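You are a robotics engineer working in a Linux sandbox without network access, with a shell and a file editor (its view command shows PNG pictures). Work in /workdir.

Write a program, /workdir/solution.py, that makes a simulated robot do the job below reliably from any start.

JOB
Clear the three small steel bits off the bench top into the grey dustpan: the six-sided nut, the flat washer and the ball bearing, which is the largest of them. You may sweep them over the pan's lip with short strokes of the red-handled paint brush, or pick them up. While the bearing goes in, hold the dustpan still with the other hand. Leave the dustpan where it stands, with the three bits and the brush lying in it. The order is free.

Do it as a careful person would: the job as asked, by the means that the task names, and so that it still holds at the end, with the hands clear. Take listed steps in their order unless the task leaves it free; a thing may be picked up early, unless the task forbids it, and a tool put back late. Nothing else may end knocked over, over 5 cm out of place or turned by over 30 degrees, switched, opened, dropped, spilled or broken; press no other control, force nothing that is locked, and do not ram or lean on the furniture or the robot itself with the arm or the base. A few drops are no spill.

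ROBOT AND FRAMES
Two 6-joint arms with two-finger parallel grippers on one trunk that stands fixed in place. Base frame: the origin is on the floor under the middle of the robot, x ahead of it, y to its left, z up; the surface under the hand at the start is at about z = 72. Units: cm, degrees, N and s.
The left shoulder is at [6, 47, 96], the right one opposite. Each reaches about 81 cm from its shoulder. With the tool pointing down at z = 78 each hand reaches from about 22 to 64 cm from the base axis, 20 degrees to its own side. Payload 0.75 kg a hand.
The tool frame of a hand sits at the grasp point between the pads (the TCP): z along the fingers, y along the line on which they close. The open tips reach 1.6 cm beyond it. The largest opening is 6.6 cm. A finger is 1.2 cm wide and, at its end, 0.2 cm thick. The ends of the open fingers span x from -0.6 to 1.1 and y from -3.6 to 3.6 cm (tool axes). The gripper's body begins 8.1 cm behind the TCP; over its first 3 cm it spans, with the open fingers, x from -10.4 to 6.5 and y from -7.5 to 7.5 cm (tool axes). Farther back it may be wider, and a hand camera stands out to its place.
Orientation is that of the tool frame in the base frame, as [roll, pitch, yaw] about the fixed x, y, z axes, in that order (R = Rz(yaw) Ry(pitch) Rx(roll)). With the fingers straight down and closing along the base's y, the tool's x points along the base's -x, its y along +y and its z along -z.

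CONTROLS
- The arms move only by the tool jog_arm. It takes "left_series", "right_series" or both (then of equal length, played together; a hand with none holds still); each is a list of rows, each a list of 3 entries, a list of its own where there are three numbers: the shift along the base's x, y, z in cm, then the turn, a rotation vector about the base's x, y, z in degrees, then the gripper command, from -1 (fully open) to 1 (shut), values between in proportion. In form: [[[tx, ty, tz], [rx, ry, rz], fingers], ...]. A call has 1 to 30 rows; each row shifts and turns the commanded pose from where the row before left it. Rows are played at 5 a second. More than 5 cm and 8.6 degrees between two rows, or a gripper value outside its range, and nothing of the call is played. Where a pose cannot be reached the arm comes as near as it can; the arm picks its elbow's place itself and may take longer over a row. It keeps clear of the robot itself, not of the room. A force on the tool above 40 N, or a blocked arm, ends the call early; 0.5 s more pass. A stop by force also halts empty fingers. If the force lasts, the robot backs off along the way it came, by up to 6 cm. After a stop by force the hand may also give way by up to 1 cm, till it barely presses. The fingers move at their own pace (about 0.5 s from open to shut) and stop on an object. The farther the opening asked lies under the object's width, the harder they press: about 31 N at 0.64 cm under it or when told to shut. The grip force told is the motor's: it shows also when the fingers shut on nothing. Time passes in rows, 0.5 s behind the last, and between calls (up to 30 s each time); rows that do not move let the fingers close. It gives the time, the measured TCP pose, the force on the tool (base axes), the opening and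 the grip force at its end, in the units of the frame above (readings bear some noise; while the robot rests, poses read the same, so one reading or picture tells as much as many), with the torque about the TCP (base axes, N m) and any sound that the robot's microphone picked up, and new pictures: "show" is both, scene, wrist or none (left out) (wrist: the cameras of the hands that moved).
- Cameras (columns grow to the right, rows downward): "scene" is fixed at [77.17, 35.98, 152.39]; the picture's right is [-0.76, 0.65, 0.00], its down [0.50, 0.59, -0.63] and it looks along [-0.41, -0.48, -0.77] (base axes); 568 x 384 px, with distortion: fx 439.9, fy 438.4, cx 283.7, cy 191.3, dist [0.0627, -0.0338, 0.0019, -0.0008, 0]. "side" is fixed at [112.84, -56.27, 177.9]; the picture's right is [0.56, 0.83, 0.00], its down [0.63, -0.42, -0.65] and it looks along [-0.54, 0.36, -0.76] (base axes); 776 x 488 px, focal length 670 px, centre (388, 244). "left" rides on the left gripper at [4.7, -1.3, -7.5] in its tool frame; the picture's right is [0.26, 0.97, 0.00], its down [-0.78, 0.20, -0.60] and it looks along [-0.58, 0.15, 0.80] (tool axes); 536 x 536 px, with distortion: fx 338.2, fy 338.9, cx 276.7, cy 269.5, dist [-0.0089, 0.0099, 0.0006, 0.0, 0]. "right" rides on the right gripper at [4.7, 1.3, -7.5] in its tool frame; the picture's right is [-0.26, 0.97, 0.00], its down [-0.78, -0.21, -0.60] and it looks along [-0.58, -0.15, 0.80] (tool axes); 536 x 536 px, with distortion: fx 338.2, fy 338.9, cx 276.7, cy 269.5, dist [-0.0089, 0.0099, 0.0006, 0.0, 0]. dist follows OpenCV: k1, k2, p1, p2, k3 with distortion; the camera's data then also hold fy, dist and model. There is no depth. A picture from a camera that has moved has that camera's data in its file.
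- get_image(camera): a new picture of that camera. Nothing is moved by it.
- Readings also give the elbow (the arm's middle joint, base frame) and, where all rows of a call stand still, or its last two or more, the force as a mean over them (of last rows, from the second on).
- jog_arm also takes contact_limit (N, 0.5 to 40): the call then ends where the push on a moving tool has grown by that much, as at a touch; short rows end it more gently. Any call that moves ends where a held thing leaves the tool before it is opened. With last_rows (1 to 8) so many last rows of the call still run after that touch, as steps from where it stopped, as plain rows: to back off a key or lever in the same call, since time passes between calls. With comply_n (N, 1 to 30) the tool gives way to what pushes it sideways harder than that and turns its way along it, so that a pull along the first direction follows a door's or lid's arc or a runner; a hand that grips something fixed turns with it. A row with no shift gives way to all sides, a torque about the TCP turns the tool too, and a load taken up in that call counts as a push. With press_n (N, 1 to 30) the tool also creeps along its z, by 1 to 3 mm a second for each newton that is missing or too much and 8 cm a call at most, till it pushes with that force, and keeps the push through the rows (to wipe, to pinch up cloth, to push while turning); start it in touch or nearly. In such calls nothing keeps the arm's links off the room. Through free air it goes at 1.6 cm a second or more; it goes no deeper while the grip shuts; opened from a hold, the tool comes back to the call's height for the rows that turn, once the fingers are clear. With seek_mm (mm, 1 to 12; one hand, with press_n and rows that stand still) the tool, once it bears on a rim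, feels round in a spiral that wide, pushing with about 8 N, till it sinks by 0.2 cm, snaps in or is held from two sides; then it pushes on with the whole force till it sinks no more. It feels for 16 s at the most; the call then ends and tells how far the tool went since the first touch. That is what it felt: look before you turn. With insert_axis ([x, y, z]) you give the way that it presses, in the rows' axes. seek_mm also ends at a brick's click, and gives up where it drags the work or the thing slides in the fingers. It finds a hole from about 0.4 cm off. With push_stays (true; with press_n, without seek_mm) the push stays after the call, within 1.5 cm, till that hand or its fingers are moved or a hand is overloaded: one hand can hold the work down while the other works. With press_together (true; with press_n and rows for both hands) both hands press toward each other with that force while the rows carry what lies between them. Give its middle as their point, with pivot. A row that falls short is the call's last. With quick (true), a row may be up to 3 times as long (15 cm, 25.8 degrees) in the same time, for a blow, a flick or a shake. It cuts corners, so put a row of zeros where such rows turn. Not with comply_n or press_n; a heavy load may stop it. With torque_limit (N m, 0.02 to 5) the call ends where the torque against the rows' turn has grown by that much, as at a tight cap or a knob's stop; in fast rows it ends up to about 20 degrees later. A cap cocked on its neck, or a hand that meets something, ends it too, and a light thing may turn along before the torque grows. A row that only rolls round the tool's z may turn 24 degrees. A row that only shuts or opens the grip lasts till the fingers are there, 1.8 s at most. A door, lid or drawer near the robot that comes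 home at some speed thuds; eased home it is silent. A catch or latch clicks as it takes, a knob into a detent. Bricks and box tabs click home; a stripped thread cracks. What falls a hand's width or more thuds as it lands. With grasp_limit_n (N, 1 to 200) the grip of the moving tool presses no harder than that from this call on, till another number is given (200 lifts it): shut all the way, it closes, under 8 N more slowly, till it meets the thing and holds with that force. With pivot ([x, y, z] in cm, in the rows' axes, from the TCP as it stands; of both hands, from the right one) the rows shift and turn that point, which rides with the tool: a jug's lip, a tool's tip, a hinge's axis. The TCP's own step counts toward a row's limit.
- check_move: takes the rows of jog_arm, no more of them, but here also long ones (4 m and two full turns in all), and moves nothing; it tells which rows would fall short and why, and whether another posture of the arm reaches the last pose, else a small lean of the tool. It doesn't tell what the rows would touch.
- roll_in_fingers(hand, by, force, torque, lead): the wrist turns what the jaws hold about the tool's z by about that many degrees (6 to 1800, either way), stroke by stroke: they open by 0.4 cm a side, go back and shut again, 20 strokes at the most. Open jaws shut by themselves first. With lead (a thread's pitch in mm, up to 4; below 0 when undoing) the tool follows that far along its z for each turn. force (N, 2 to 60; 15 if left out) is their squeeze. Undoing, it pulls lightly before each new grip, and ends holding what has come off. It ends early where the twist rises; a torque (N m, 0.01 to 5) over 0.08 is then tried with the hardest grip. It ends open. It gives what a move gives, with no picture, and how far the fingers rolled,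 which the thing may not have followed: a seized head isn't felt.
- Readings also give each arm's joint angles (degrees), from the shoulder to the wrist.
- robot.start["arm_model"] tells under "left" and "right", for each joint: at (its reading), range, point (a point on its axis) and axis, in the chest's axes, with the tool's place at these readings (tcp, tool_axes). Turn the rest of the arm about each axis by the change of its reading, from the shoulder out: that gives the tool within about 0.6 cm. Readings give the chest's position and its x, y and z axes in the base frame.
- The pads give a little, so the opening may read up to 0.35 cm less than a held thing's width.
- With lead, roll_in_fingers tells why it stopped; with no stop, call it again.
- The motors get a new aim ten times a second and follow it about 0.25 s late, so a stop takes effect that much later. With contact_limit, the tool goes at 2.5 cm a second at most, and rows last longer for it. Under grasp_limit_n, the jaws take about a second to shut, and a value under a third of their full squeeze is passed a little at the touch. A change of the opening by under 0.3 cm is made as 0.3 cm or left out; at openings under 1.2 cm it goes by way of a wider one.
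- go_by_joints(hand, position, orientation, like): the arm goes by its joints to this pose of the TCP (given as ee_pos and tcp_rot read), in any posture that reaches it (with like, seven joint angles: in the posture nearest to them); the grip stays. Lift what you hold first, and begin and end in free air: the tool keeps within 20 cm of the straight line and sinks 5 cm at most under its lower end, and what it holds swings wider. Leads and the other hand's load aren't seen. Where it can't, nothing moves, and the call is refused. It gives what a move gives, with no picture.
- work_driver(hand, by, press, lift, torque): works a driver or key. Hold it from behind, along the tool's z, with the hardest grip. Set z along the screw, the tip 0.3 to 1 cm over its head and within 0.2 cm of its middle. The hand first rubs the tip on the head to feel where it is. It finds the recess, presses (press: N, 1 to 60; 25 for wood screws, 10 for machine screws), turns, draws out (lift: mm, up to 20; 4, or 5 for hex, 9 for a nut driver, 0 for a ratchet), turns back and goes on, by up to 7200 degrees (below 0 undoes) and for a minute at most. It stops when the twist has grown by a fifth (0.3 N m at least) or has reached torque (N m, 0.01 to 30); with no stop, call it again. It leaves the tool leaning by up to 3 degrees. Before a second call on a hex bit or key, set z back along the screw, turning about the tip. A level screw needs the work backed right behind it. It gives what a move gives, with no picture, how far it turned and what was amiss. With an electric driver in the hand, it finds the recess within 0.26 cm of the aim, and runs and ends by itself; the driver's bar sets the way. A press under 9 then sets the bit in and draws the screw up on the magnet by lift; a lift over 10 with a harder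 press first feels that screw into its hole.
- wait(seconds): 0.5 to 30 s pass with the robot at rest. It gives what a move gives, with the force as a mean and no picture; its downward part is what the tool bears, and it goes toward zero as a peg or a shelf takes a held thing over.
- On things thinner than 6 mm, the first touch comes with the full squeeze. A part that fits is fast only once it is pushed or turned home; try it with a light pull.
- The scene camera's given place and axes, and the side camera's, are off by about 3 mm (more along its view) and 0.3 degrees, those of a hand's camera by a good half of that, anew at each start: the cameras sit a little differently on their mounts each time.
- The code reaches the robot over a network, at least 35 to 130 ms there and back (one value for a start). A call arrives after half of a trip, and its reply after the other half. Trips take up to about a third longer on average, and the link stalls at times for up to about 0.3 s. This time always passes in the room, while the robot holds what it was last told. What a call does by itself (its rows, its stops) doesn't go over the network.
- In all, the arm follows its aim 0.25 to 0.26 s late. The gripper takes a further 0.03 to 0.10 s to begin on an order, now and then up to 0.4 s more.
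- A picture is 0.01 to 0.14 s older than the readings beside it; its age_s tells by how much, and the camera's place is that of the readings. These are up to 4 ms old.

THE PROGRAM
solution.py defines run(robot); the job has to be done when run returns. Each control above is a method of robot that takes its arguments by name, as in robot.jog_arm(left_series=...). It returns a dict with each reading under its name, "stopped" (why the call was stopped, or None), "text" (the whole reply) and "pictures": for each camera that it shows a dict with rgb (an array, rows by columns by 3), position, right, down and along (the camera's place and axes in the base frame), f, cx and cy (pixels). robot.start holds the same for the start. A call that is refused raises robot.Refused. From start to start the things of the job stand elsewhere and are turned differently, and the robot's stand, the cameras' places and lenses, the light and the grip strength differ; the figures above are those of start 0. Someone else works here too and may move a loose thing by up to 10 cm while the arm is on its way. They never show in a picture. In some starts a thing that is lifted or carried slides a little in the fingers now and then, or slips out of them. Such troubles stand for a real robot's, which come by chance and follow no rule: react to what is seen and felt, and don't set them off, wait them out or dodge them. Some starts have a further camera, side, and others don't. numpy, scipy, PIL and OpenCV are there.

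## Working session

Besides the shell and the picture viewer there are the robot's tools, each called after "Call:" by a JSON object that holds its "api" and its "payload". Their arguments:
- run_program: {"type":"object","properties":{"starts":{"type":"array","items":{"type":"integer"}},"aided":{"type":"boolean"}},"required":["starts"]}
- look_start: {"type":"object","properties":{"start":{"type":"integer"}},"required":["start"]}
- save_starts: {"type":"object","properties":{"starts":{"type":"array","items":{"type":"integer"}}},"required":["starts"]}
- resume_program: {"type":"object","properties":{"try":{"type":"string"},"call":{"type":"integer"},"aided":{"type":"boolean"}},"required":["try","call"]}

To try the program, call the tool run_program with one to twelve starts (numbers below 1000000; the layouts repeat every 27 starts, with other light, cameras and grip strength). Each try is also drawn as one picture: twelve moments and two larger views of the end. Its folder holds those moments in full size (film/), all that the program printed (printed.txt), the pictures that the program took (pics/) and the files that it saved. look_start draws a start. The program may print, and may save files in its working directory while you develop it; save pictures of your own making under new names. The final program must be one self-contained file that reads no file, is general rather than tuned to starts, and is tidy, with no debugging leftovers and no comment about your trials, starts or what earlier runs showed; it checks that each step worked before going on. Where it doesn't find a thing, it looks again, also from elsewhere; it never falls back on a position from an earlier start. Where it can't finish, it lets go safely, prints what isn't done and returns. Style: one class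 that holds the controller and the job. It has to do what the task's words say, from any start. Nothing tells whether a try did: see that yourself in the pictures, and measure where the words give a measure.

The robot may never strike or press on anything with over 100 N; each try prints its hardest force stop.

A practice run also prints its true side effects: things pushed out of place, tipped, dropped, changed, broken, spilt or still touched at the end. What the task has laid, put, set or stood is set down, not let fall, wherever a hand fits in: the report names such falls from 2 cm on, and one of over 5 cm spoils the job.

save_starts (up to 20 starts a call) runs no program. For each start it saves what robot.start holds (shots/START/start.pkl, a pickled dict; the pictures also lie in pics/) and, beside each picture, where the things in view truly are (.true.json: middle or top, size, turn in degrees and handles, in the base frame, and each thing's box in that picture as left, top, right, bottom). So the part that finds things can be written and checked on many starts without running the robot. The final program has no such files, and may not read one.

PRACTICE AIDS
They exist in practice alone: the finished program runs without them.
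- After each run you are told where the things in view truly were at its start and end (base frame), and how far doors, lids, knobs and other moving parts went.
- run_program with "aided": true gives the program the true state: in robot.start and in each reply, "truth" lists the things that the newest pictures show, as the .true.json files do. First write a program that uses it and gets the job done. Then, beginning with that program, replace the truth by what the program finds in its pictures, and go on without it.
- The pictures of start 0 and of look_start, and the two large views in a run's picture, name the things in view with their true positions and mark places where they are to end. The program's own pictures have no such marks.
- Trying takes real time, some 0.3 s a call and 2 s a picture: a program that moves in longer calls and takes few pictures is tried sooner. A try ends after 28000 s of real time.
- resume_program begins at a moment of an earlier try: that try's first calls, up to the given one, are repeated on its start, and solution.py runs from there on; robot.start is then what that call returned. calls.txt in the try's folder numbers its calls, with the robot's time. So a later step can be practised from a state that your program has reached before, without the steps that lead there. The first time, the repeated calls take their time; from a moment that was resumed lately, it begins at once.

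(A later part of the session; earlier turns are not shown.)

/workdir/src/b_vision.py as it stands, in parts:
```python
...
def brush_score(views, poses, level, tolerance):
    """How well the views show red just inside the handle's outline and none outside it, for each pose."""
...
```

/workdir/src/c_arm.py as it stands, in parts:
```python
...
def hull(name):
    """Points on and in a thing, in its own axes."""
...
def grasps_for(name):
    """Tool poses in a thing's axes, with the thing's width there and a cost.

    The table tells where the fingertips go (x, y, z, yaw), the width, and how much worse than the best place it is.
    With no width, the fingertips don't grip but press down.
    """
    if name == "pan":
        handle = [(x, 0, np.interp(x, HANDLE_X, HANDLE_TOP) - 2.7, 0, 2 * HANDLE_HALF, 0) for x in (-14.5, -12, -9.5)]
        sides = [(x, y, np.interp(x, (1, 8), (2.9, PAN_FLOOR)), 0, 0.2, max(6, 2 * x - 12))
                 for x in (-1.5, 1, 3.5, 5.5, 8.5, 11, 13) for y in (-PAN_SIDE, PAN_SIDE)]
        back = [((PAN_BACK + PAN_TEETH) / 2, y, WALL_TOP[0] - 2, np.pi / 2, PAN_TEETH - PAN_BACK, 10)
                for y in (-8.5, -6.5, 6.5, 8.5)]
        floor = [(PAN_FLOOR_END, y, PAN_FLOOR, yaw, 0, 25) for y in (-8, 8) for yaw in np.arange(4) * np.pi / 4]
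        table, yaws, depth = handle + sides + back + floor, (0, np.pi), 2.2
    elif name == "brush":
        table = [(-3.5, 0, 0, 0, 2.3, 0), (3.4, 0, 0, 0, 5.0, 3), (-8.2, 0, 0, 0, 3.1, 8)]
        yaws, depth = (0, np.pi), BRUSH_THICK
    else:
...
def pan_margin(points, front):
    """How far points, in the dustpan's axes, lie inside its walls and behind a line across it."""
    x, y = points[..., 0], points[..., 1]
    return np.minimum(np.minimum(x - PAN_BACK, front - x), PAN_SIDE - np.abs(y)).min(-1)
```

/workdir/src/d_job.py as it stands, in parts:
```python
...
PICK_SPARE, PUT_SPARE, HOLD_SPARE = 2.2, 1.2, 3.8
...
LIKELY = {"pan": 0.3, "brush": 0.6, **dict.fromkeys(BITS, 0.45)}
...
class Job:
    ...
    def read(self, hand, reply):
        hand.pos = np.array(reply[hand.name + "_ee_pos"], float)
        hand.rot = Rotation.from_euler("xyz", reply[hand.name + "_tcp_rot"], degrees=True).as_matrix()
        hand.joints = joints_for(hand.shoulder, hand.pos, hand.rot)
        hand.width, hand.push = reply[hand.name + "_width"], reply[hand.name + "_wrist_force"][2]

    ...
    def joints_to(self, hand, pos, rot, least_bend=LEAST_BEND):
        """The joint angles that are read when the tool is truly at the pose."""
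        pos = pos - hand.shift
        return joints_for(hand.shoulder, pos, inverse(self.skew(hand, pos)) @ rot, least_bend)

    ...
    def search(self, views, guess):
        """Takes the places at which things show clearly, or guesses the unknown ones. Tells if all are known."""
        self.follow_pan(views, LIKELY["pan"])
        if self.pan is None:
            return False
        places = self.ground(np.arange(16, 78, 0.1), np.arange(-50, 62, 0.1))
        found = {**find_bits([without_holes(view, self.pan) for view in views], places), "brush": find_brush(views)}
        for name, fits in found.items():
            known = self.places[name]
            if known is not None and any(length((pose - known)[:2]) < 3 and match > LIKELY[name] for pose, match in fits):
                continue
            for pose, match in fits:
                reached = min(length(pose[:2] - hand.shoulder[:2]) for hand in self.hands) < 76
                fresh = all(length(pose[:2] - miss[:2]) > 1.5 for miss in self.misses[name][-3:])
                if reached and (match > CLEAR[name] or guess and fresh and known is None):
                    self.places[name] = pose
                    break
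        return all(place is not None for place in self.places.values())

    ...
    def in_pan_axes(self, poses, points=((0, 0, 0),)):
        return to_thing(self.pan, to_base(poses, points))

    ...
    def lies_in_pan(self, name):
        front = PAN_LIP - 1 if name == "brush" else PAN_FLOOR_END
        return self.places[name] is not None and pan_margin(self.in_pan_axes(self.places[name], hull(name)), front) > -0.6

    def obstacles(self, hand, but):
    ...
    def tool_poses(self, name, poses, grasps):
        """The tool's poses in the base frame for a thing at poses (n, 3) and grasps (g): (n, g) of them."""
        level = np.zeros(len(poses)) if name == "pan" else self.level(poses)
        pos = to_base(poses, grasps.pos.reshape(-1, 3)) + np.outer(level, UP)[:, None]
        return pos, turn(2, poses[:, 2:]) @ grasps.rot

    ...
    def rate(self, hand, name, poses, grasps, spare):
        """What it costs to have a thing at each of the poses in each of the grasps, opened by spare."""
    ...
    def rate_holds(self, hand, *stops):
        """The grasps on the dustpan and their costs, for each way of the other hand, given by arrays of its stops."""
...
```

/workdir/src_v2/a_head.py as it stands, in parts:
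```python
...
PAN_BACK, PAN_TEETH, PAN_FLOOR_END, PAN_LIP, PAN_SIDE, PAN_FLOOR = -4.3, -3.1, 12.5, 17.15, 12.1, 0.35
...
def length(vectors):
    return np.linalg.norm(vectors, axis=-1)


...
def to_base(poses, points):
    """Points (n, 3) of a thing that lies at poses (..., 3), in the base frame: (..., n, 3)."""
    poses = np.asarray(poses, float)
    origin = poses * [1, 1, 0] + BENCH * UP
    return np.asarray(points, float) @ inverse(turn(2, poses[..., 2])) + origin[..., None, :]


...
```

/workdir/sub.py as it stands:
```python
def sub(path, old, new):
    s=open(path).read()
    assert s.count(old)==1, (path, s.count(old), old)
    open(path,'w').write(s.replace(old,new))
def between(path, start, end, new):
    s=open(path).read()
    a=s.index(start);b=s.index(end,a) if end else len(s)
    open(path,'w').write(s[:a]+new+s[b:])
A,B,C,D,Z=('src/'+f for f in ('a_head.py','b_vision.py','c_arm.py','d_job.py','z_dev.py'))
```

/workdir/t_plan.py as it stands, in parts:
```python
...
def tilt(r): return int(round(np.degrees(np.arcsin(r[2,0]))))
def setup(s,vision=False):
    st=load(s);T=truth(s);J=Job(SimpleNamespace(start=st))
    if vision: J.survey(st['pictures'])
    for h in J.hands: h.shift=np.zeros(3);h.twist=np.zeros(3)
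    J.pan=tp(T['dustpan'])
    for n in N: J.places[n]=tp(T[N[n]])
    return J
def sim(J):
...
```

```bash
cd /workdir && cat > t_h2.py <<'EOF'
from t_plan import *
J=setup(16,True)
print({n:np.r_[p[:2],np.degrees(p[2])] for n,p in J.places.items()})
J.pan=np.array([59.98,11.58,np.radians(172.29)]);h=J.hands[1];h.shift=np.array([-0.36,-0.12,0.22])
for br in (J.places['brush'],np.array([48.62,-12.49,np.radians(-16)])):
    J.places['brush']=br
    for n,p in dict(bearing=[41.9,40.8,0],washer=[49.1,47.7,0],nut=[37.1,38,0]).items(): J.places[n]=np.array(p,float)
    G=grasps_for('pan');c=J.rate(h,'pan',J.pan[None],G,HOLD_SPARE)[0]
    goal=np.r_[to_base(J.pan,[[9.3,-8.4,0]])[0,:2],0]
    c2=J.rate_holds(h,J.places['bearing'],goal)[1][0]
    for w in (0.2,0):
        I=np.where(G.width==w)[0];I=I[np.argsort(c2[I])][:4]
        for i in I: print('  w',w,G.pos[i],tilt(G.rot[i]),f'{c[i]:.1f}+{G.cost[i]:.1f} -> {c2[i]:.1f}')
    print(sim(J))
EOF
python3 t_h2.py; for r in 015_start151 014_start124 012_start70; do python3 chk.py $r; done; grep -i "moved\|someone\|worker" runs/017_start232/calls.txt | head
```

```text
{'bearing': array([ 41.9,  40.9, -16. ]), 'brush': array([ 49.3, -12.4, -16. ]), 'washer': array([ 49.1,  47.8, 173. ]), 'nut': array([ 37.1,  38.1, -82. ])}
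  w 0.2 [13.5 12.1  1.7] 35 9.0+21.2 -> 30.2
  w 0.2 [13.5 12.1  1.8] 30 11.2+19.3 -> 30.6
  w 0.2 [13.5 12.1  1.6] 40 9.0+23.5 -> 32.5
  w 0.2 [12.9 12.1  2.1] -35 9.4+26.4 -> 36.5
  w 0 [12.5  8.5  1.8] 30 10.4+30.3 -> 40.7
  w 0 [12.5  8.5  1.7] 35 10.3+32.2 -> 42.6
  w 0 [12.9  8.4  1.8] 30 12.1+30.3 -> 42.6
  w 0 [12.8  8.3  1.8] 25 14.2+28.7 -> 43.3
 hold[13.5 12.1]t35a78 |be l c1 t0 a42,63 [ 9.3 -8.4] |br r c29 t-5 a64,66 [34.  4.]RELAY-92 |br l c18 t0 a66,75 [ 7. -0.]-128 |wa l c7 t25 a62,70 [5.7 7.2] |nu l c4 t0 a38,65 [10.5 -3.6]
  w 0.2 [13.5 12.1  1.7] 35 9.0+21.2 -> 30.2
  w 0.2 [13.5 12.1  1.8] 30 11.2+19.3 -> 30.6
  w 0.2 [13.5 12.1  1.6] 40 9.0+23.5 -> 32.5
  w 0.2 [12.9 12.1  2.1] -35 9.4+26.4 -> 36.5
  w 0 [12.5  8.5  1.8] 30 10.4+30.3 -> 40.7
  w 0 [12.5  8.5  1.7] 35 10.3+32.2 -> 42.6
  w 0 [12.9  8.4  1.8] 30 12.1+30.3 -> 42.6
  w 0 [12.8  8.3  1.8] 25 14.2+28.7 -> 43.3
 hold[13.5 12.1]t35a78 |be l c1 t0 a42,63 [ 9.3 -8.4] |br r c29 t-5 a63,66 [34.  4.]RELAY-92 |br l c18 t0 a66,75 [ 7. -0.]-128 |wa l c7 t25 a62,70 [5.7 7.2] |nu l c4 t0 a38,65 [10.5 -3.6]
015_start151 L16 pan1.0 hold['14/0.25']  be(9,-8) wa(5,7) nu(10,-3) br(7,-0) droop 4 tours 2 touches 11 maxh 0.86
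012_start70 L16 pan1.3 hold[]  be(10,-8) wa(10,-2) nu(6,7) br(7,1) droop 4 tours 1 touches 12 maxh 0.41Traceback (most recent call last):
  File "/workdir/chk.py", line 5, in <module>
    V=pickle.load(open(r+'/views.pkl','rb'));L=open(r+'/log.txt').read();T=V[-1]['truth'];p=T['dustpan'];a=np.radians(p['yaw'])
                  ~~~~^^^^^^^^^^^^^^^^^^^^^
FileNotFoundError: [Errno 2] No such file or directory: 'runs/014_start124/views.pkl'
```

```bash
cd /workdir && grep "look #5\|look #6\|look #1 \|look #3" runs/017_start232/log.txt; python3 - <<'EOF'
from sub import *
sub(C,"for x in (-1.5, 1, 3.5, 5.5, 8.5, 11, 13) for y","for x in (-1.5, 1, 3.5, 5.5, 8.5, 11, 13, 15) for y")
EOF
cat > t_h2.py <<'EOF'
from t_plan import *
import re
J=setup(16,True)
J.pan=np.array([59.98,11.58,np.radians(172.29)]);h=J.hands[1];h.shift=np.array([-0.36,-0.12,0.22])
L=open('runs/017_start232/log.txt').read()
for k in (5,6):
    m=re.search(r'look #%d r.*shift \[(.*?)\] twist \[(.*?)\]'%k,L);h.shift=np.array(m[1].split(),float);h.twist=np.radians(np.array(m[2].split(),float))
    G=grasps_for('pan');c=J.rate(h,'pan',J.pan[None],G,HOLD_SPARE)[0]
    goal=np.r_[to_base(J.pan,[[9.3,-8.4,0]])[0,:2],0]
    c2=J.rate_holds(h,J.places['bearing'],goal)[1][0]
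    pos,rot=J.tool_poses('pan',J.pan[None],G);q=np.degrees(J.joints_to(h,pos,rot,0))[0]
    for w in (0.2,0):
        I=np.where(G.width==w)[0];I=I[np.argsort(c2[I])][:4]
        for i in I: print('  w',w,G.pos[i],tilt(G.rot[i]),f'{c[i]:.1f}+{G.cost[i]:.1f} -> {c2[i]:.1f}',q[i])
    print(sim(J))
EOF
PYTHONPATH=. python3 t_h2.py
```

```text
look #1 r z96.7 reg shift [-0.22 -0.28  0.01] twist [2.71 0.   2.81]
  look #3 r z94.1 reg shift [-0.46 -0.19  0.06] twist [ 2.7  -0.11  0.9 ]
look #5 r z97.0 reg shift [-0.36 -0.12  0.22] twist [2.96 0.56 1.22]
      look #6 r z83.6 reg shift [ 0.29 -0.62  0.18] twist [ 1.15 -0.8   0.43]
    look #30 l z93.9 reg shift [-0.2  -0.47  0.04] twist [-0.41 -1.56  3.29]
    look #31 l z93.4 reg shift [-0.45 -0.63 -0.03] twist [-0.06 -1.79  3.4 ]
    look #32 l z94.1 reg shift [-0.23 -0.61  0.04] twist [-0.84 -1.64  3.44]
    look #33 l z94.6 reg shift [-0.28 -0.38 -0.03] twist [-0.84 -2.15  3.58]
    look #34 r z93.7 reg shift [-0.34 -0.17  0.2 ] twist [2.92 0.67 0.85]
    look #35 r z93.1 reg shift [-0.28 -0.53  0.28] twist [3.31 0.12 1.27]
    look #36 r z93.4 reg shift [-0.29 -0.3   0.17] twist [2.85 0.32 1.66]
    look #37 r z93.4 reg shift [-0.43 -0.28 -0.16] twist [2.24 0.01 1.44]
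    look #38 r z94.3 reg shift [-0.52 -0.04  0.11] twist [1.82 0.12 1.6 ]
    look #39 r z94.4 reg shift [-0.41 -0.25  0.22] twist [ 2.77 -0.28  1.08]Traceback (most recent call last):
  File "/workdir/t_h2.py", line 1, in <module>
    from t_plan import *
  File "/workdir/t_plan.py", line 2, in <module>
    exec(''.join(open('src/'+f).read() for f in ('a_head.py','b_vision.py','c_arm.py','d_job.py')))
    ~~~~^^^^^^^^^^^^^^^^^^^^^^^^^^^^^^^^^^^^^^^^^^^^^^^^^^^^^^^^^^^^^^^^^^^^^^^^^^^^^^^^^^^^^^^^^^^
  File "<string>", line 8, in <module>
ModuleNotFoundError: No module named 'cv2'
```

```bash
cd /workdir && grep -n "11, 13" src/c_arm.py; python3 t_h2.py
```

```text
101:                 for x in (-1.5, 1, 3.5, 5.5, 8.5, 11, 13, 15) for y in (-PAN_SIDE, PAN_SIDE)]
  w 0.2 [15.5 12.1  1.8] 25 8.9+21.7 -> 30.6 [ 60.8  78.1  33.3 -30.   62.5 -97.8]
  w 0.2 [15.5 12.1  1.8] 30 8.0+23.3 -> 31.3 [ 62.2  77.7  36.1 -36.4  60.8 -92.4]
  w 0.2 [15.5 12.1  1.7] 35 7.8+25.2 -> 33.1 [ 63.6  77.8  38.2 -42.9  60.  -86.9]
  w 0.2 [15.5 12.1  1.9] 20 15.2+20.4 -> 35.6 [  59.4   79.1   29.7  -23.8   65.2 -102.9]
  w 0 [12.5  8.5  1.8] 30 9.1+30.3 -> 39.4 [ 47.8  76.8  36.6  20.   42.2 134. ]
  w 0 [12.5  8.5  1.7] 35 9.4+32.2 -> 41.7 [ 47.   74.8  42.8  28.9  35.4 125.3]
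  w 0 [12.9  8.4  1.8] 30 12.2+30.3 -> 42.7 [  55.9   74.8   41.7  -21.2   36.3 -146.7]
  w 0 [12.8  8.3  1.8] 25 14.1+28.7 -> 43.2 [  55.4   77.8   33.6  -15.2   45.3 -152.8]
 hold[15.5 12.1]t25a78 |be l c1 t0 a42,63 [ 9.3 -8.4] |br r c29 t-5 a64,65 [34.  4.]RELAY-92 |br l c18 t0 a66,75 [ 7. -0.]-128 |wa l c7 t25 a62,70 [5.7 7.2] |nu l c4 t0 a38,65 [10.5 -3.6]
  w 0.2 [15.5 12.1  1.8] 30 12.6+23.3 -> 36.0 [ 62.4  78.1  34.5 -33.5  62.  -95.1]
  w 0.2 [15.5 12.1  1.7] 35 12.1+25.2 -> 37.3 [ 63.8  77.9  36.9 -39.9  60.7 -89.7]
  w 0.2 [15.5 12.1  1.8] 25 15.6+21.7 -> 37.3 [  61.    78.8   31.2  -27.2   64.2 -100.4]
  w 0.2 [15.5 12.1  1.6] 40 12.3+27.5 -> 39.7 [ 65.1  78.3  38.6 -46.4  60.3 -84.2]
  w 0 [12.5 -8.   2.1] -40 inf+40.3 -> inf [  50.8   94.3    0.    33.8  106.3 -116.9]
  w 0 [12.6 -8.   2.1] -35 inf+37.4 -> inf [  51.6   93.7    0.    29.5  104.2 -117.1]
  w 0 [12.6 -8.   2.2] -30 inf+34.8 -> inf [  52.5   93.1    0.    25.3  102.  -117. ]
  w 0 [12.7 -8.   2.2] -25 inf+32.5 -> inf [  53.5   92.6    0.    21.    99.9 -116.8]
 hold[15.5 12.1]t30a78 |be l c3 t0 a63,63 [ 9.3 -8.4] |br l c22 t5 a75,75 [ 7. -0.]-128 |wa l c9 t25 a69,70 [5.7 7.2] |nu l c7 t0 a65,65 [10.5 -3.6]
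```

```bash
cd /workdir && for r in 197 212 229 232 239; do echo "=== $r"; cat runs/017_start$r/printed.txt; grep -n -B3 -A6 "^ *! put_away" runs/017_start$r/log.txt | grep -v "follow \|jog \|fit_\|bits " | sed 's/ \+/ /g; s/twist.*//' | cut -c1-170; done
```

```text
=== 197
Setback: the right hand's move ended early (stopped in row 8 (right hand): the held thing left the tool; the commanded pose is now the measured one).
Setback: the left hand's move ended early (stopped in row 20 (left hand): the held thing left the tool; the commanded pose is now the measured one).
The bits and the brush lie in the dustpan.
calls 225 pictures 46 t 308.2
152- > set_down [call 78 t=113.3]
153- TEXT stopped in row 8 (right hand): the held thing left the tool; the commanded pose is now the measured one | time_s: 115.8 / left_ee_pos: [33.63, 37.33, 98.26] / l
154- ! set_down the right hand's move ended early (stopped in row 8 (right hand): the held thing left the tool; the commanded pose is now the measured one)
155: ! put_away the right hand's move ended early (stopped in row 8 (right hand): the held thing left the tool; the commanded pose is now the measured one)
156- fingers r 2.4 -> 2.4 at [ 47.35 -11.49 82.79] F[-7.1, -5.6, -0.3] 0.0
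158- look #15 r z85.1 reg shift [-0.17 0.89 -0.08] 
--
363- TEXT stopped in row 20 (left hand): the held thing left the tool; the commanded pose is now the measured one | time_s: 253.8 / left_ee_pos: [56.09, 19.25, 82.17] / l
364- ! set_down the left hand's move ended early (stopped in row 20 (left hand): the held thing left the tool; the commanded pose is now the measured one)
365: ! put_away the left hand's move ended early (stopped in row 20 (left hand): the held thing left the tool; the commanded pose is now the measured one)
366- fingers l 2.4 -> 2.4 at [55.24 20.62 82.24] F[4.9, -3.1, -0.3] 0.0
368- look #29 l z85.5 REGFAIL shift [-0.84 1.38 0.07] 
370- spot washer near [55.96 20.78 0. ] -> [53.28 23.26 0. ] truth ([53.7, 22.1, 72.5], 15.0, 0)
371-> put_away washer [call 182 t=255.9]
=== 212
Setback: the right hand's move ended early (stopped in row 9 (right hand): the held thing left the tool; the commanded pose is now the measured one).
Setback: the brush isn't under the hand any more.
Setback: the left hand's move ended early (stopped in row 26 (left hand): the held thing left the tool; the commanded pose is now the measured one).
The bits and the brush lie in the dustpan.
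calls 194 pictures 44 t 275.6
145- > set_down [call 73 t=112.9]
146- TEXT stopped in row 9 (right hand): the held thing left the tool; the commanded pose is now the measured one | time_s: 115.8 / left_ee_pos: [33.03, 37.88, 98.16] / l
147- ! set_down the right hand's move ended early (stopped in row 9 (right hand): the held thing left the tool; the commanded pose is now the measured one)
148: ! put_away the right hand's move ended early (stopped in row 9 (right hand): the held thing left the tool; the commanded pose is now the measured one)
149- fingers r 2.4 -> 2.42 at [ 59.11 -24.03 85.09] F[-3.2, -0.7, -0.7] 0.1
150- look #15 r z85.2 reg shift [0.06 0.14 0.08] 
--
181- spot brush near [ 59.4 -20. 91.43] -> None truth ([59.3, -21.1, 74.2], 90.0, 10)
182- ! pick the brush isn't under the hand any more
183: ! put_away the brush isn't under the hand any more
186-> put_away brush [call 84 t=131.8]
187- > sight brush [call 84 t=131.8]
188- plan brush right cost 20.9 direct True tilt 20 w2.3 yaw 91 goal [5. 0.]
--
302- TEXT stopped in row 26 (left hand): the held thing left the tool; the commanded pose is now the measured one | time_s: 222.7 / left_ee_pos: [45.06, 6.75, 78.65] / le
303- ! set_down the left hand's move ended early (stopped in row 26 (left hand): the held thing left the tool; the commanded pose is now the measured one)
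304: ! put_away the left hand's move ended early (stopped in row 26 (left hand): the held thing left the tool; the commanded pose is now the measured one)
305- fingers l 2.4 -> 2.42 at [44.97 6.71 78.54] F[-7.8, 6.8, -0.6] 0.0
307- look #26 l z85.7 REGFAIL shift [-0.09 -0.01 -0.12] 
309- spot washer near [44.89 6.2 0. ] -> [44.97 6.88 0. ] truth ([45.1, 6.8, 72.5], -24.0, 0)
=== 229
Setback: the brush doesn't show where it was set down.
Setback: the fingers missed the washer.
The bits and the brush lie in the dustpan.
calls 245 pictures 47 t 340.0
179- spot brush near [ 38. -8. -40.] -> None truth ([38.0, -8.2, 72.8], -41.0, 0)
180- ! set_down the brush doesn't show where it was set down
181: ! put_away the brush doesn't show where it was set down
183-> put_away brush [call 96 t=151.6]
184- > sight brush [call 96 t=151.6]
185- plan brush left cost 17.7 direct True tilt 30 w2.3 yaw 320 goal [ 8. -0.]
--
294- aim_at miss [0.06 0.1 0.03]
295- fingers l 0.0 -> 0.0 at [48.95 31.42 73.52] F[-6.6, 1.0, 5.0] 21.5
296- ! pick the fingers missed the washer
297: ! put_away the fingers missed the washer
298- fingers l 2.4 -> 2.4 at [48.97 31.42 73.52] F[-6.1, 1.1, 5.5] 0.1
300-> put_away washer [call 159 t=239.3]
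301- > sight washer [call 159 t=239.3]
302- plan washer left cost 10.0 direct True tilt 25 w2.4 yaw 240 goal [3.3 1.2]
=== 232
Setback: the left hand's move ended early (stopped in row 3 (left hand): the held thing left the tool; the commanded pose is now the measured one).
The bits and the brush lie in the dustpan.
calls 245 pictures 56 t 364.4
312- TEXT stopped in row 3 (left hand): the held thing left the tool; the commanded pose is now the measured one | time_s: 238.0 / left_ee_pos: [53.03, 6.84, 82.99] / lef
313- ! set_down the left hand's move ended early (stopped in row 3 (left hand): the held thing left the tool; the commanded pose is now the measured one)
314: ! put_away the left hand's move ended early (stopped in row 3 (left hand): the held thing left the tool; the commanded pose is now the measured one)
315- fingers l 2.4 -> 2.4 at [52.86 6.53 82.66] F[-12.2, 12.4, -0.7] 0.0
317- look #25 l z85.7 REGFAIL shift [-0.17 -0.32 -0.34] 
319- spot washer near [53.84 6.41 0. ] -> None truth ([52.4, 7.5, 72.5], 44.0, 0)
320-> put_away washer [call 170 t=240.2]
=== 239
Setback: the right hand's move ended early (stopped in row 6 (right hand): the held thing left the tool; the commanded pose is now the measured one).
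The bits and the brush lie in the dustpan.
calls 188 pictures 42 t 247.9
143- > set_down [call 71 t=111.4]
144- TEXT stopped in row 6 (right hand): the held thing left the tool; the commanded pose is now the measured one | time_s: 113.9 / left_ee_pos: [32.91, 38.03, 98.21] / l
145- ! set_down the right hand's move ended early (stopped in row 6 (right hand): the held thing left the tool; the commanded pose is now the measured one)
146: ! put_away the right hand's move ended early (stopped in row 6 (right hand): the held thing left the tool; the commanded pose is now the measured one)
147- fingers r 2.4 -> 2.4 at [ 59.42 -24.43 81.51] F[-13.7, -4.0, -1.4] 0.0
150- look #15 r z85.1 reg shift [-0.12 -0.28 0.11] 
```

```bash
cd /workdir && cat build.sh sub.py; awk 'length>120 {print FILENAME":"FNR": "length": "$0}' src/[a-d]*.py; python3 -m pyflakes --version 2>&1 | head -1; python3 -m pycodestyle --version 2>&1 | head -1
```

```text
#!/bin/sh
cd /workdir
cat src/a_head.py src/b_vision.py src/c_arm.py src/d_job.py > solution.py
[ "$1" = dev ] && cat src/z_dev.py >> solution.py
[ "$2" = noside ] && sed -i 's/^_NOSIDE = False/_NOSIDE = True/' solution.py
python3 -m py_compile solution.py && wc -l solution.py
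def sub(path, old, new):
    s=open(path).read()
    assert s.count(old)==1, (path, s.count(old), old)
    open(path,'w').write(s.replace(old,new))
def between(path, start, end, new):
    s=open(path).read()
    a=s.index(start);b=s.index(end,a) if end else len(s)
    open(path,'w').write(s[:a]+new+s[b:])
A,B,C,D,Z=('src/'+f for f in ('a_head.py','b_vision.py','c_arm.py','d_job.py','z_dev.py'))
src/b_vision.py:154: 121:     """The view without the parts of the dustpan that look like holes: the comb on its back wall and its handle's end."""
src/b_vision.py:309: 121:     values = np.concatenate([brush_score(views, part, 0, 0.4) for part in np.array_split(poses, len(poses) // 4000 + 1)])
src/d_job.py:81: 123:         """The joint angles for a place over a pose, drawn in so that an arm that is nearly straight gets no straighter."""
src/d_job.py:286: 122:             if known is not None and any(length((pose - known)[:2]) < 3 and match > LIKELY[name] for pose, match in fits):
src/d_job.py:357: 122:         return self.places[name] is not None and pan_margin(self.in_pan_axes(self.places[name], hull(name)), front) > -0.6
src/d_job.py:568: 121:         """Lowers the brush, which has tipped in the fingers, toward a pose, so that its low end stays where it lands."""
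python3.13: No module named pyflakes
python3.13: No module named pycodestyle
```

```bash
cd /workdir && python3 - <<'EOF'
from sub import *
sub(B,'''"""The view without the parts of the dustpan that look like holes: the comb on its back wall and its handle's end."""''','''"""The view without the dustpan's parts that look like holes: the comb on its back wall and its handle's end."""''')
sub(B,'''    values = np.concatenate([brush_score(views, part, 0, 0.4) for part in np.array_split(poses, len(poses) // 4000 + 1)])
''','''    parts = np.array_split(poses, len(poses) // 4000 + 1)
    values = np.concatenate([brush_score(views, part, 0, 0.4) for part in parts])
''')
sub(D,'''"""The joint angles for a place over a pose, drawn in so that an arm that is nearly straight gets no straighter."""''','''"""The joint angles for a place over a pose, drawn in so that a nearly straight arm gets no straighter."""''')
sub(D,'''            known = self.places[name]
            if known is not None and any(length((pose - known)[:2]) < 3 and match > LIKELY[name] for pose, match in fits):
                continue
''','''            known, likely = self.places[name], [pose for pose, match in fits if match > LIKELY[name]]
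            if known is not None and any(length((pose - known)[:2]) < 3 for pose in likely):
                continue
''')
sub(D,'''        front = PAN_LIP - 1 if name == "brush" else PAN_FLOOR_END
        return self.places[name] is not None and pan_margin(self.in_pan_axes(self.places[name], hull(name)), front) > -0.6
''','''        place, front = self.places[name], PAN_LIP - 1 if name == "brush" else PAN_FLOOR_END
        return place is not None and pan_margin(self.in_pan_axes(place, hull(name)), front) > -0.6
''')
sub(D,'''"""Lowers the brush, which has tipped in the fingers, toward a pose, so that its low end stays where it lands."""''','''"""Lowers the brush, which has tipped in the fingers, to a pose, so that its low end stays where it lands."""''')
EOF
awk 'length>120 {print FILENAME":"FNR": "length}' src/[a-d]*.py
for f in runs/*/log.txt; do awk -v f=$f '/^> put_away/{n=$3} /! put_away.*(left the tool|slipped)/{print f, n}' $f; done | sed 's/runs\///; s/\/log.txt//' | awk '{s=$1; sub(/.*start/,"",s); print $1, $2, "L" s%27}'; ls runs | wc -l
```

```text
008_start62 brush L8
008_start62 washer L8
009_start43 brush L16
011_start118 brush L10
012_start126 brush L18
017_start197 brush L8
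017_start197 washer L8
017_start212 brush L23
017_start212 washer L23
017_start232 washer L16
017_start239 brush L23
71
```

```bash
cd /workdir && for f in runs/0{08,09,10,11,12,13,15,16,17}*/log.txt; do awk -v f=$f '/^> put_away/{n=$3} /grip washer/{g=$0; gsub(/ +/," ",g); printf "\n%s %s", substr(f,6,13), g} /! put_away.*(left the tool|slipped)/{if(n=="washer") printf "  SLIPPED"} /! put_away.*missed/{if(n=="washer") printf "  (next: MISSED)"}' $f; done | awk 'NF' | sed 's/grip washer//' | sort -t't' -k5 | awk '{print}' | cut -c1-90
```

```text
010_start134/   [0.21 0. 1.6 ] tilt 0 w 2.23
017_start239/   [0.6 0. 1.6] tilt 0 w 2.23
011_start118/   [0.42 0. 1.6 ] tilt 0 w 2.24
012_start124/   [0.49 0. 1.6 ] tilt 0 w 2.24
012_start70/l   [0.6 0. 1.6] tilt 0 w 2.24
011_start124/   [0.33 0. 1.6 ] tilt 0 w 2.24  (next: MISSED)
015_start149/   [0.19 0. 1.6 ] tilt 0 w 2.26
015_start155/   [0.35 0. 1.6 ] tilt 0 w 2.26
016_start189/   [0.44 0. 1.6 ] tilt 0 w 2.26
008_start40/l   [0.36 0. 1.6 ] tilt 0 w 2.27
009_start40/l   [0.46 0. 1.6 ] tilt 0 w 2.27
012_start40/l   [0.56 0. 1.6 ] tilt 0 w 2.27
015_start144/   [0.43 0. 1.6 ] tilt 0 w 2.27
016_start191/   [0.49 0. 1.6 ] tilt 0 w 2.27
016_start194/   [0.42 0. 1.6 ] tilt 0 w 2.27
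017_start194/   [0.54 0. 1.6 ] tilt 0 w 2.27
017_start243/   [0.34 0. 1.6 ] tilt 0 w 2.27
009_start43/l   [0.52 0. 1.6 ] tilt 0 w 2.28
009_start56/l   [0.5 0. 1.6] tilt 0 w 2.29
009_start58/l   [0.43 0. 1.6 ] tilt 0 w 2.29
008_start62/l   [0.48 0. 1.59] tilt 10 w 2.23
009_start57/l   [0.34 0. 1.59] tilt 10 w 2.23
010_start131/   [0.4 0. 1.59] tilt 10 w 2.24
016_start191/   [0.47 0. 1.59] tilt 10 w 2.24
016_start212/   [0.48 0. 1.59] tilt 10 w 2.24
017_start212/   [0.63 0. 1.59] tilt 10 w 2.24  SLIPPED
008_start60/l   [0.48 0. 1.59] tilt 10 w 2.25
009_start56/l   [0.59 0. 1.59] tilt 10 w 2.26
016_start192/   [0.27 0. 1.59] tilt 10 w 2.26
009_start55/l   [0.48 0. 1.59] tilt 10 w 2.27
010_start118/   [0.58 0. 1.59] tilt 10 w 2.28
015_start152/   [0.34 0. 1.59] tilt 10 w 2.29
008_start45/l   [0.52 0. 1.57] tilt 15 w 2.21
017_start238/   [0.41 0. 1.57] tilt 15 w 2.21
017_start234/   [0.65 0. 1.57] tilt 15 w 2.22
008_start46/l   [0.52 0. 1.57] tilt 15 w 2.23
012_start126/   [0.42 0. 1.57] tilt 15 w 2.23
015_start157/   [0.39 0. 1.57] tilt 15 w 2.23
011_start120/   [0.1 0. 1.76] tilt 15 w 2.24
012_start118/   [0.65 0. 1.57] tilt 15 w 2.24
015_start142/   [0.65 0. 1.57] tilt 15 w 2.24
011_start130/   [0.32 0. 1.57] tilt 15 w 2.26
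016_start201/   [0.4 0. 1.57] tilt 15 w 2.27
016_start197/   [0.45 0. 1.57] tilt 15 w 2.28
017_start197/   [0.56 0. 1.54] tilt 20 w 2.2  SLIPPED
010_start126/   [0.42 0. 1.54] tilt 20 w 2.21
012_start62/l   [0.57 0. 1.54] tilt 20 w 2.21
008_start62/l   [0.58 0. 1.54] tilt 20 w 2.21  SLIPPED
017_start226/   [0.58 0. 1.54] tilt 20 w 2.24  (next: MISSED)
017_start232/   [0.5 0. 1.5] tilt 25 w 2.2  SLIPPED
015_start151/   [0.7 0. 1.5] tilt 25 w 2.21
017_start229/   [0.64 0. 1.5 ] tilt 25 w 2.22
009_start60/l   [0.48 0. 1.5 ] tilt 25 w 2.23
015_start160/   [0.58 0. 1.5 ] tilt 25 w 2.23
016_start195/   [0.66 0. 1.5 ] tilt 25 w 2.23  (next: MISSED)  (next: MISSED)
016_start189/   [0.62 0. 1.37] tilt 35 w 2.21
009_start54/l   [0.68 0. 1.37] tilt 35 w 2.22
017_start243/   [0.81 0. 1.37] tilt 35 w 2.22
016_start197/   [0.71 0. 1.3 ] tilt 40 w 2.2
010_start124/   [0.12 0. 1.67] tilt 5 w 2.24
016_start215/   [0.4 0. 1.6] tilt 5 w 2.24
009_start54/l   [0.24 0. 1.67] tilt 5 w 2.26
010_start113/   [0.09 0. 1.67] tilt 5 w 2.26
016_start193/   [0.43 0. 1.6 ] tilt 5 w 2.26
016_start190/   [0.27 0. 1.6 ] tilt 5 w 2.27
011_start119/   [0.16 0. 1.67] tilt 5 w 2.28
016_start200/   [0.33 0. 1.67] tilt 5 w 2.28awk: fatal: cannot open file `runs/013*/log.txt' for reading: No such file or directory
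```

```bash
cd /workdir && grep -H -B8 "^ *TEXT.*left the tool" runs/*/log.txt | grep "TEXT\|set_down\|carry\|> \|follow" | sed 's/ \+/ /g; s/runs\///; s/\/log.txt//; s/sag.*//; s/the held thing.*time_s/ /' | cut -c1-190
```

```text
008_start62- fit_brush [ 43.62 -12.46 175.44] -> [ 43.42 -12.36 175.44] 0.90 level 0.0
008_start62- spot brush near [ 43.62 -12.46 175.44] -> [ 43.42 -12.36 175.44] truth ([43.7, -11.6, 72.8], 176.0, 0)
008_start62- fingers r 0.0 -> 2.23 at [ 47.34 -12.91 73.6 ] F[-8.4, -6.7, 6.0] 32.7
008_start62- > set_down [call 83 t=159.3]
008_start62- follow r n2 at [ 47.08 -13.14 75.23] miss [-0.26 -0.23 -1.37] 1.4 
008_start62- follow r n1 at [ 47.38 -12.89 76.76] miss [0.04 0.02 0.16] 0.1 
008_start62: TEXT stopped in row 7 (right hand):  : 163.9 / left_ee_pos: [33.8, 38.36, 98.19] / left_tcp_rot: [-175.5, -0.4, -175.7] / left_wrist_force: [-1.6, 0.9, -1.3] / left_wrist_torque
008_start62- spot washer near [51.72 45.34 0. ] -> [51.76 45.26 0. ] truth ([52.0, 45.2, 72.1], 28.0, 0)
008_start62- fingers l 0.0 -> 2.21 at [52.23 45.81 73.54] F[7.9, 0.1, 5.9] 33.1
008_start62- > set_down [call 185 t=285.0]
008_start62- follow l n6 at [53.75 47.98 80.39] miss [-0.27 -0.06 -0.99] 1.3 
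008_start62- follow l n1 at [53.91 48.09 81.44] miss [-0.11 0.05 0.06] 0.4 
008_start62: TEXT stopped in row 19 (left hand):  : 292.9 / left_ee_pos: [56.24, 37.99, 80.96] / left_tcp_rot: [-168.6, -2.6, 159.4] / left_wrist_force: [-6.3, -0.4, -0.3] / left_wrist_torqu
009_start43- fit_brush [ 34.26 -6.38 -102.46] -> [ 34.31 -6.28 -102.01] 0.88 level 0.0
009_start43- spot brush near [ 34.26 -6.38 -102.46] -> [ 34.31 -6.28 -102.01] truth ([34.8, -6.3, 72.8], -102.0, 0)
009_start43- fingers l 0.0 -> 2.18 at [35.29 -2.89 73.54] F[1.0, 0.5, 7.4] 20.9
009_start43- > set_down [call 125 t=162.2]
009_start43: TEXT stopped in row 8 (left hand):  : 164.8 / left_ee_pos: [35.96, 0.15, 82.7] / left_tcp_rot: [179.6, -14.4, -106.5] / left_wrist_force: [-6.3, 7.5, -2.3] / left_wrist_torque: 
011_start118- fit_brush [ 28.45 3.7 -97.54] -> [ 28.5 3.75 -97.54] 0.90 level 0.0
011_start118- spot brush near [ 28.45 3.7 -97.54] -> [ 28.5 3.75 -97.54] truth ([28.4, 3.3, 72.8], -98.0, 0)
011_start118- fingers l 0.0 -> 2.16 at [29.17 7.65 73.43] F[-1.3, 2.0, 4.9] 33.0
011_start118- > set_down [call 138 t=242.5]
011_start118: TEXT stopped in row 7 (left hand):  : 246.3 / left_ee_pos: [30.13, 11.96, 82.08] / left_tcp_rot: [178.3, -31.5, -93.4] / left_wrist_force: [-0.5, 1.9, 1.8] / left_wrist_torque:
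012_start126- fit_brush [ 48.5 -28.3 -3.44] -> [ 48.55 -28.35 -3.9 ] 0.90 level 0.0
012_start126- spot brush near [ 48.5 -28.3 -3.44] -> [ 48.55 -28.35 -3.9 ] truth ([48.7, -28.0, 72.8], -3.0, 0)
012_start126- fingers r 0.0 -> 2.37 at [ 45.47 -28.1 73.6 ] F[-3.7, -2.1, 7.0] 32.7
012_start126- > set_down [call 109 t=154.4]
012_start126: TEXT stopped in row 5 (right hand):  : 156.6 / left_ee_pos: [33.79, 37.78, 97.23] / left_tcp_rot: [177.2, 1.9, 178.7] / left_wrist_force: [-0.5, 1.3, -1.1] / left_wrist_torque:
017_start197- fit_brush [ 43.55 -11.05 175.59] -> [ 43.55 -11.05 175.59] 0.90 level 0.0
017_start197- spot brush near [ 43.55 -11.05 175.59] -> [ 43.55 -11.05 175.59] truth ([43.7, -11.6, 72.8], 176.0, 0)
017_start197- fingers r 0.0 -> 2.2 at [ 47.46 -11.44 73.58] F[-19.3, -16.9, 7.7] 27.0
017_start197- > set_down [call 78 t=113.3]
017_start197: TEXT stopped in row 8 (right hand):  : 115.8 / left_ee_pos: [33.63, 37.33, 98.26] / left_tcp_rot: [-175.8, -0.8, -175.6] / left_wrist_force: [-1.0, 0.6, -1.7] / left_wrist_torq
017_start197- spot washer near [51.74 41.26 0. ] -> [51.66 41.36 0. ] truth ([52.8, 39.6, 72.1], 34.0, 0)
017_start197- fingers l 0.0 -> 2.2 at [52.06 40.81 73.5 ] F[-12.9, 3.5, 5.2] 27.2
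017_start197- > set_down [call 177 t=246.7]
017_start197- follow l n6 at [51.86 40.95 80.99] miss [-0.2 0.14 -0.9 ] 1.1 
017_start197: TEXT stopped in row 20 (left hand):  : 253.8 / left_ee_pos: [56.09, 19.25, 82.17] / left_tcp_rot: [-179.9, -10.4, 20.8] / left_wrist_force: [-8.8, 5.3, -0.9] / left_wrist_torqu
017_start212- fit_brush [ 60.25 -19.65 89.83] -> [ 60.3 -19.7 89.37] 0.91 level 0.0
017_start212- spot brush near [ 60.25 -19.65 89.83] -> [ 60.3 -19.7 89.37] truth ([60.2, -19.3, 72.8], 89.0, 0)
017_start212- fingers r 0.0 -> 2.13 at [ 60.54 -23.65 73.55] F[-23.3, -7.9, 8.9] 32.9
017_start212- > set_down [call 73 t=112.9]
017_start212: TEXT stopped in row 9 (right hand):  : 115.8 / left_ee_pos: [33.03, 37.88, 98.16] / left_tcp_rot: [-177.4, 0.7, 179.5] / left_wrist_force: [-1.0, 0.7, -1.8] / left_wrist_torque
017_start212- spot washer near [44.6 24.98 0. ] -> [44.64 24.96 0. ] truth ([44.7, 25.0, 72.1], -139.0, 0)
017_start212- fingers l 0.0 -> 2.24 at [45.24 24.67 73.58] F[-7.4, 5.6, 6.0] 32.8
017_start212- > set_down [call 144 t=215.1]
017_start212- follow l n3 at [44.99 24.65 77.2 ] miss [-0.25 -0.02 -0.78] 1.1 
017_start212: TEXT stopped in row 26 (left hand):  : 222.7 / left_ee_pos: [45.06, 6.75, 78.65] / left_tcp_rot: [-179.6, -9.1, -103.3] / left_wrist_force: [-6.2, 6.6, 0.0] / left_wrist_torque
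017_start232- spot washer near [49.04 47.7 0. ] -> [49.02 47.68 0. ] truth ([49.1, 47.8, 72.1], 173.0, 0)
017_start232- fingers l 0.0 -> 2.2 at [49.35 47.29 73.49] F[-6.8, 0.0, 5.9] 33.0
017_start232- > set_down [call 164 t=227.8]
017_start232- follow l n6 at [49.1 47.27 81.16] miss [-0.25 -0.02 -0.78] 0.9 
017_start232: TEXT stopped in row 3 (left hand):  : 238.0 / left_ee_pos: [53.03, 6.84, 82.99] / left_tcp_rot: [-177.4, -21.3, -10.5] / left_wrist_force: [-12.7, 11.6, -0.9] / left_wrist_torq
017_start239- fit_brush [ 60.3 -20.1 89.48] -> [ 60.35 -20.15 89.03] 0.91 level 0.0
017_start239- spot brush near [ 60.3 -20.1 89.48] -> [ 60.35 -20.15 89.03] truth ([60.2, -19.3, 72.8], 89.0, 0)
017_start239- fingers r 0.0 -> 2.17 at [ 60.46 -24.12 73.55] F[-18.3, -6.0, 9.6] 32.9
017_start239- > set_down [call 71 t=111.4]
017_start239: TEXT stopped in row 6 (right hand):  : 113.9 / left_ee_pos: [32.91, 38.03, 98.21] / left_tcp_rot: [-177.8, 0.8, -179.9] / left_wrist_force: [3.9, -2.3, 2.4] / left_wrist_torque
```

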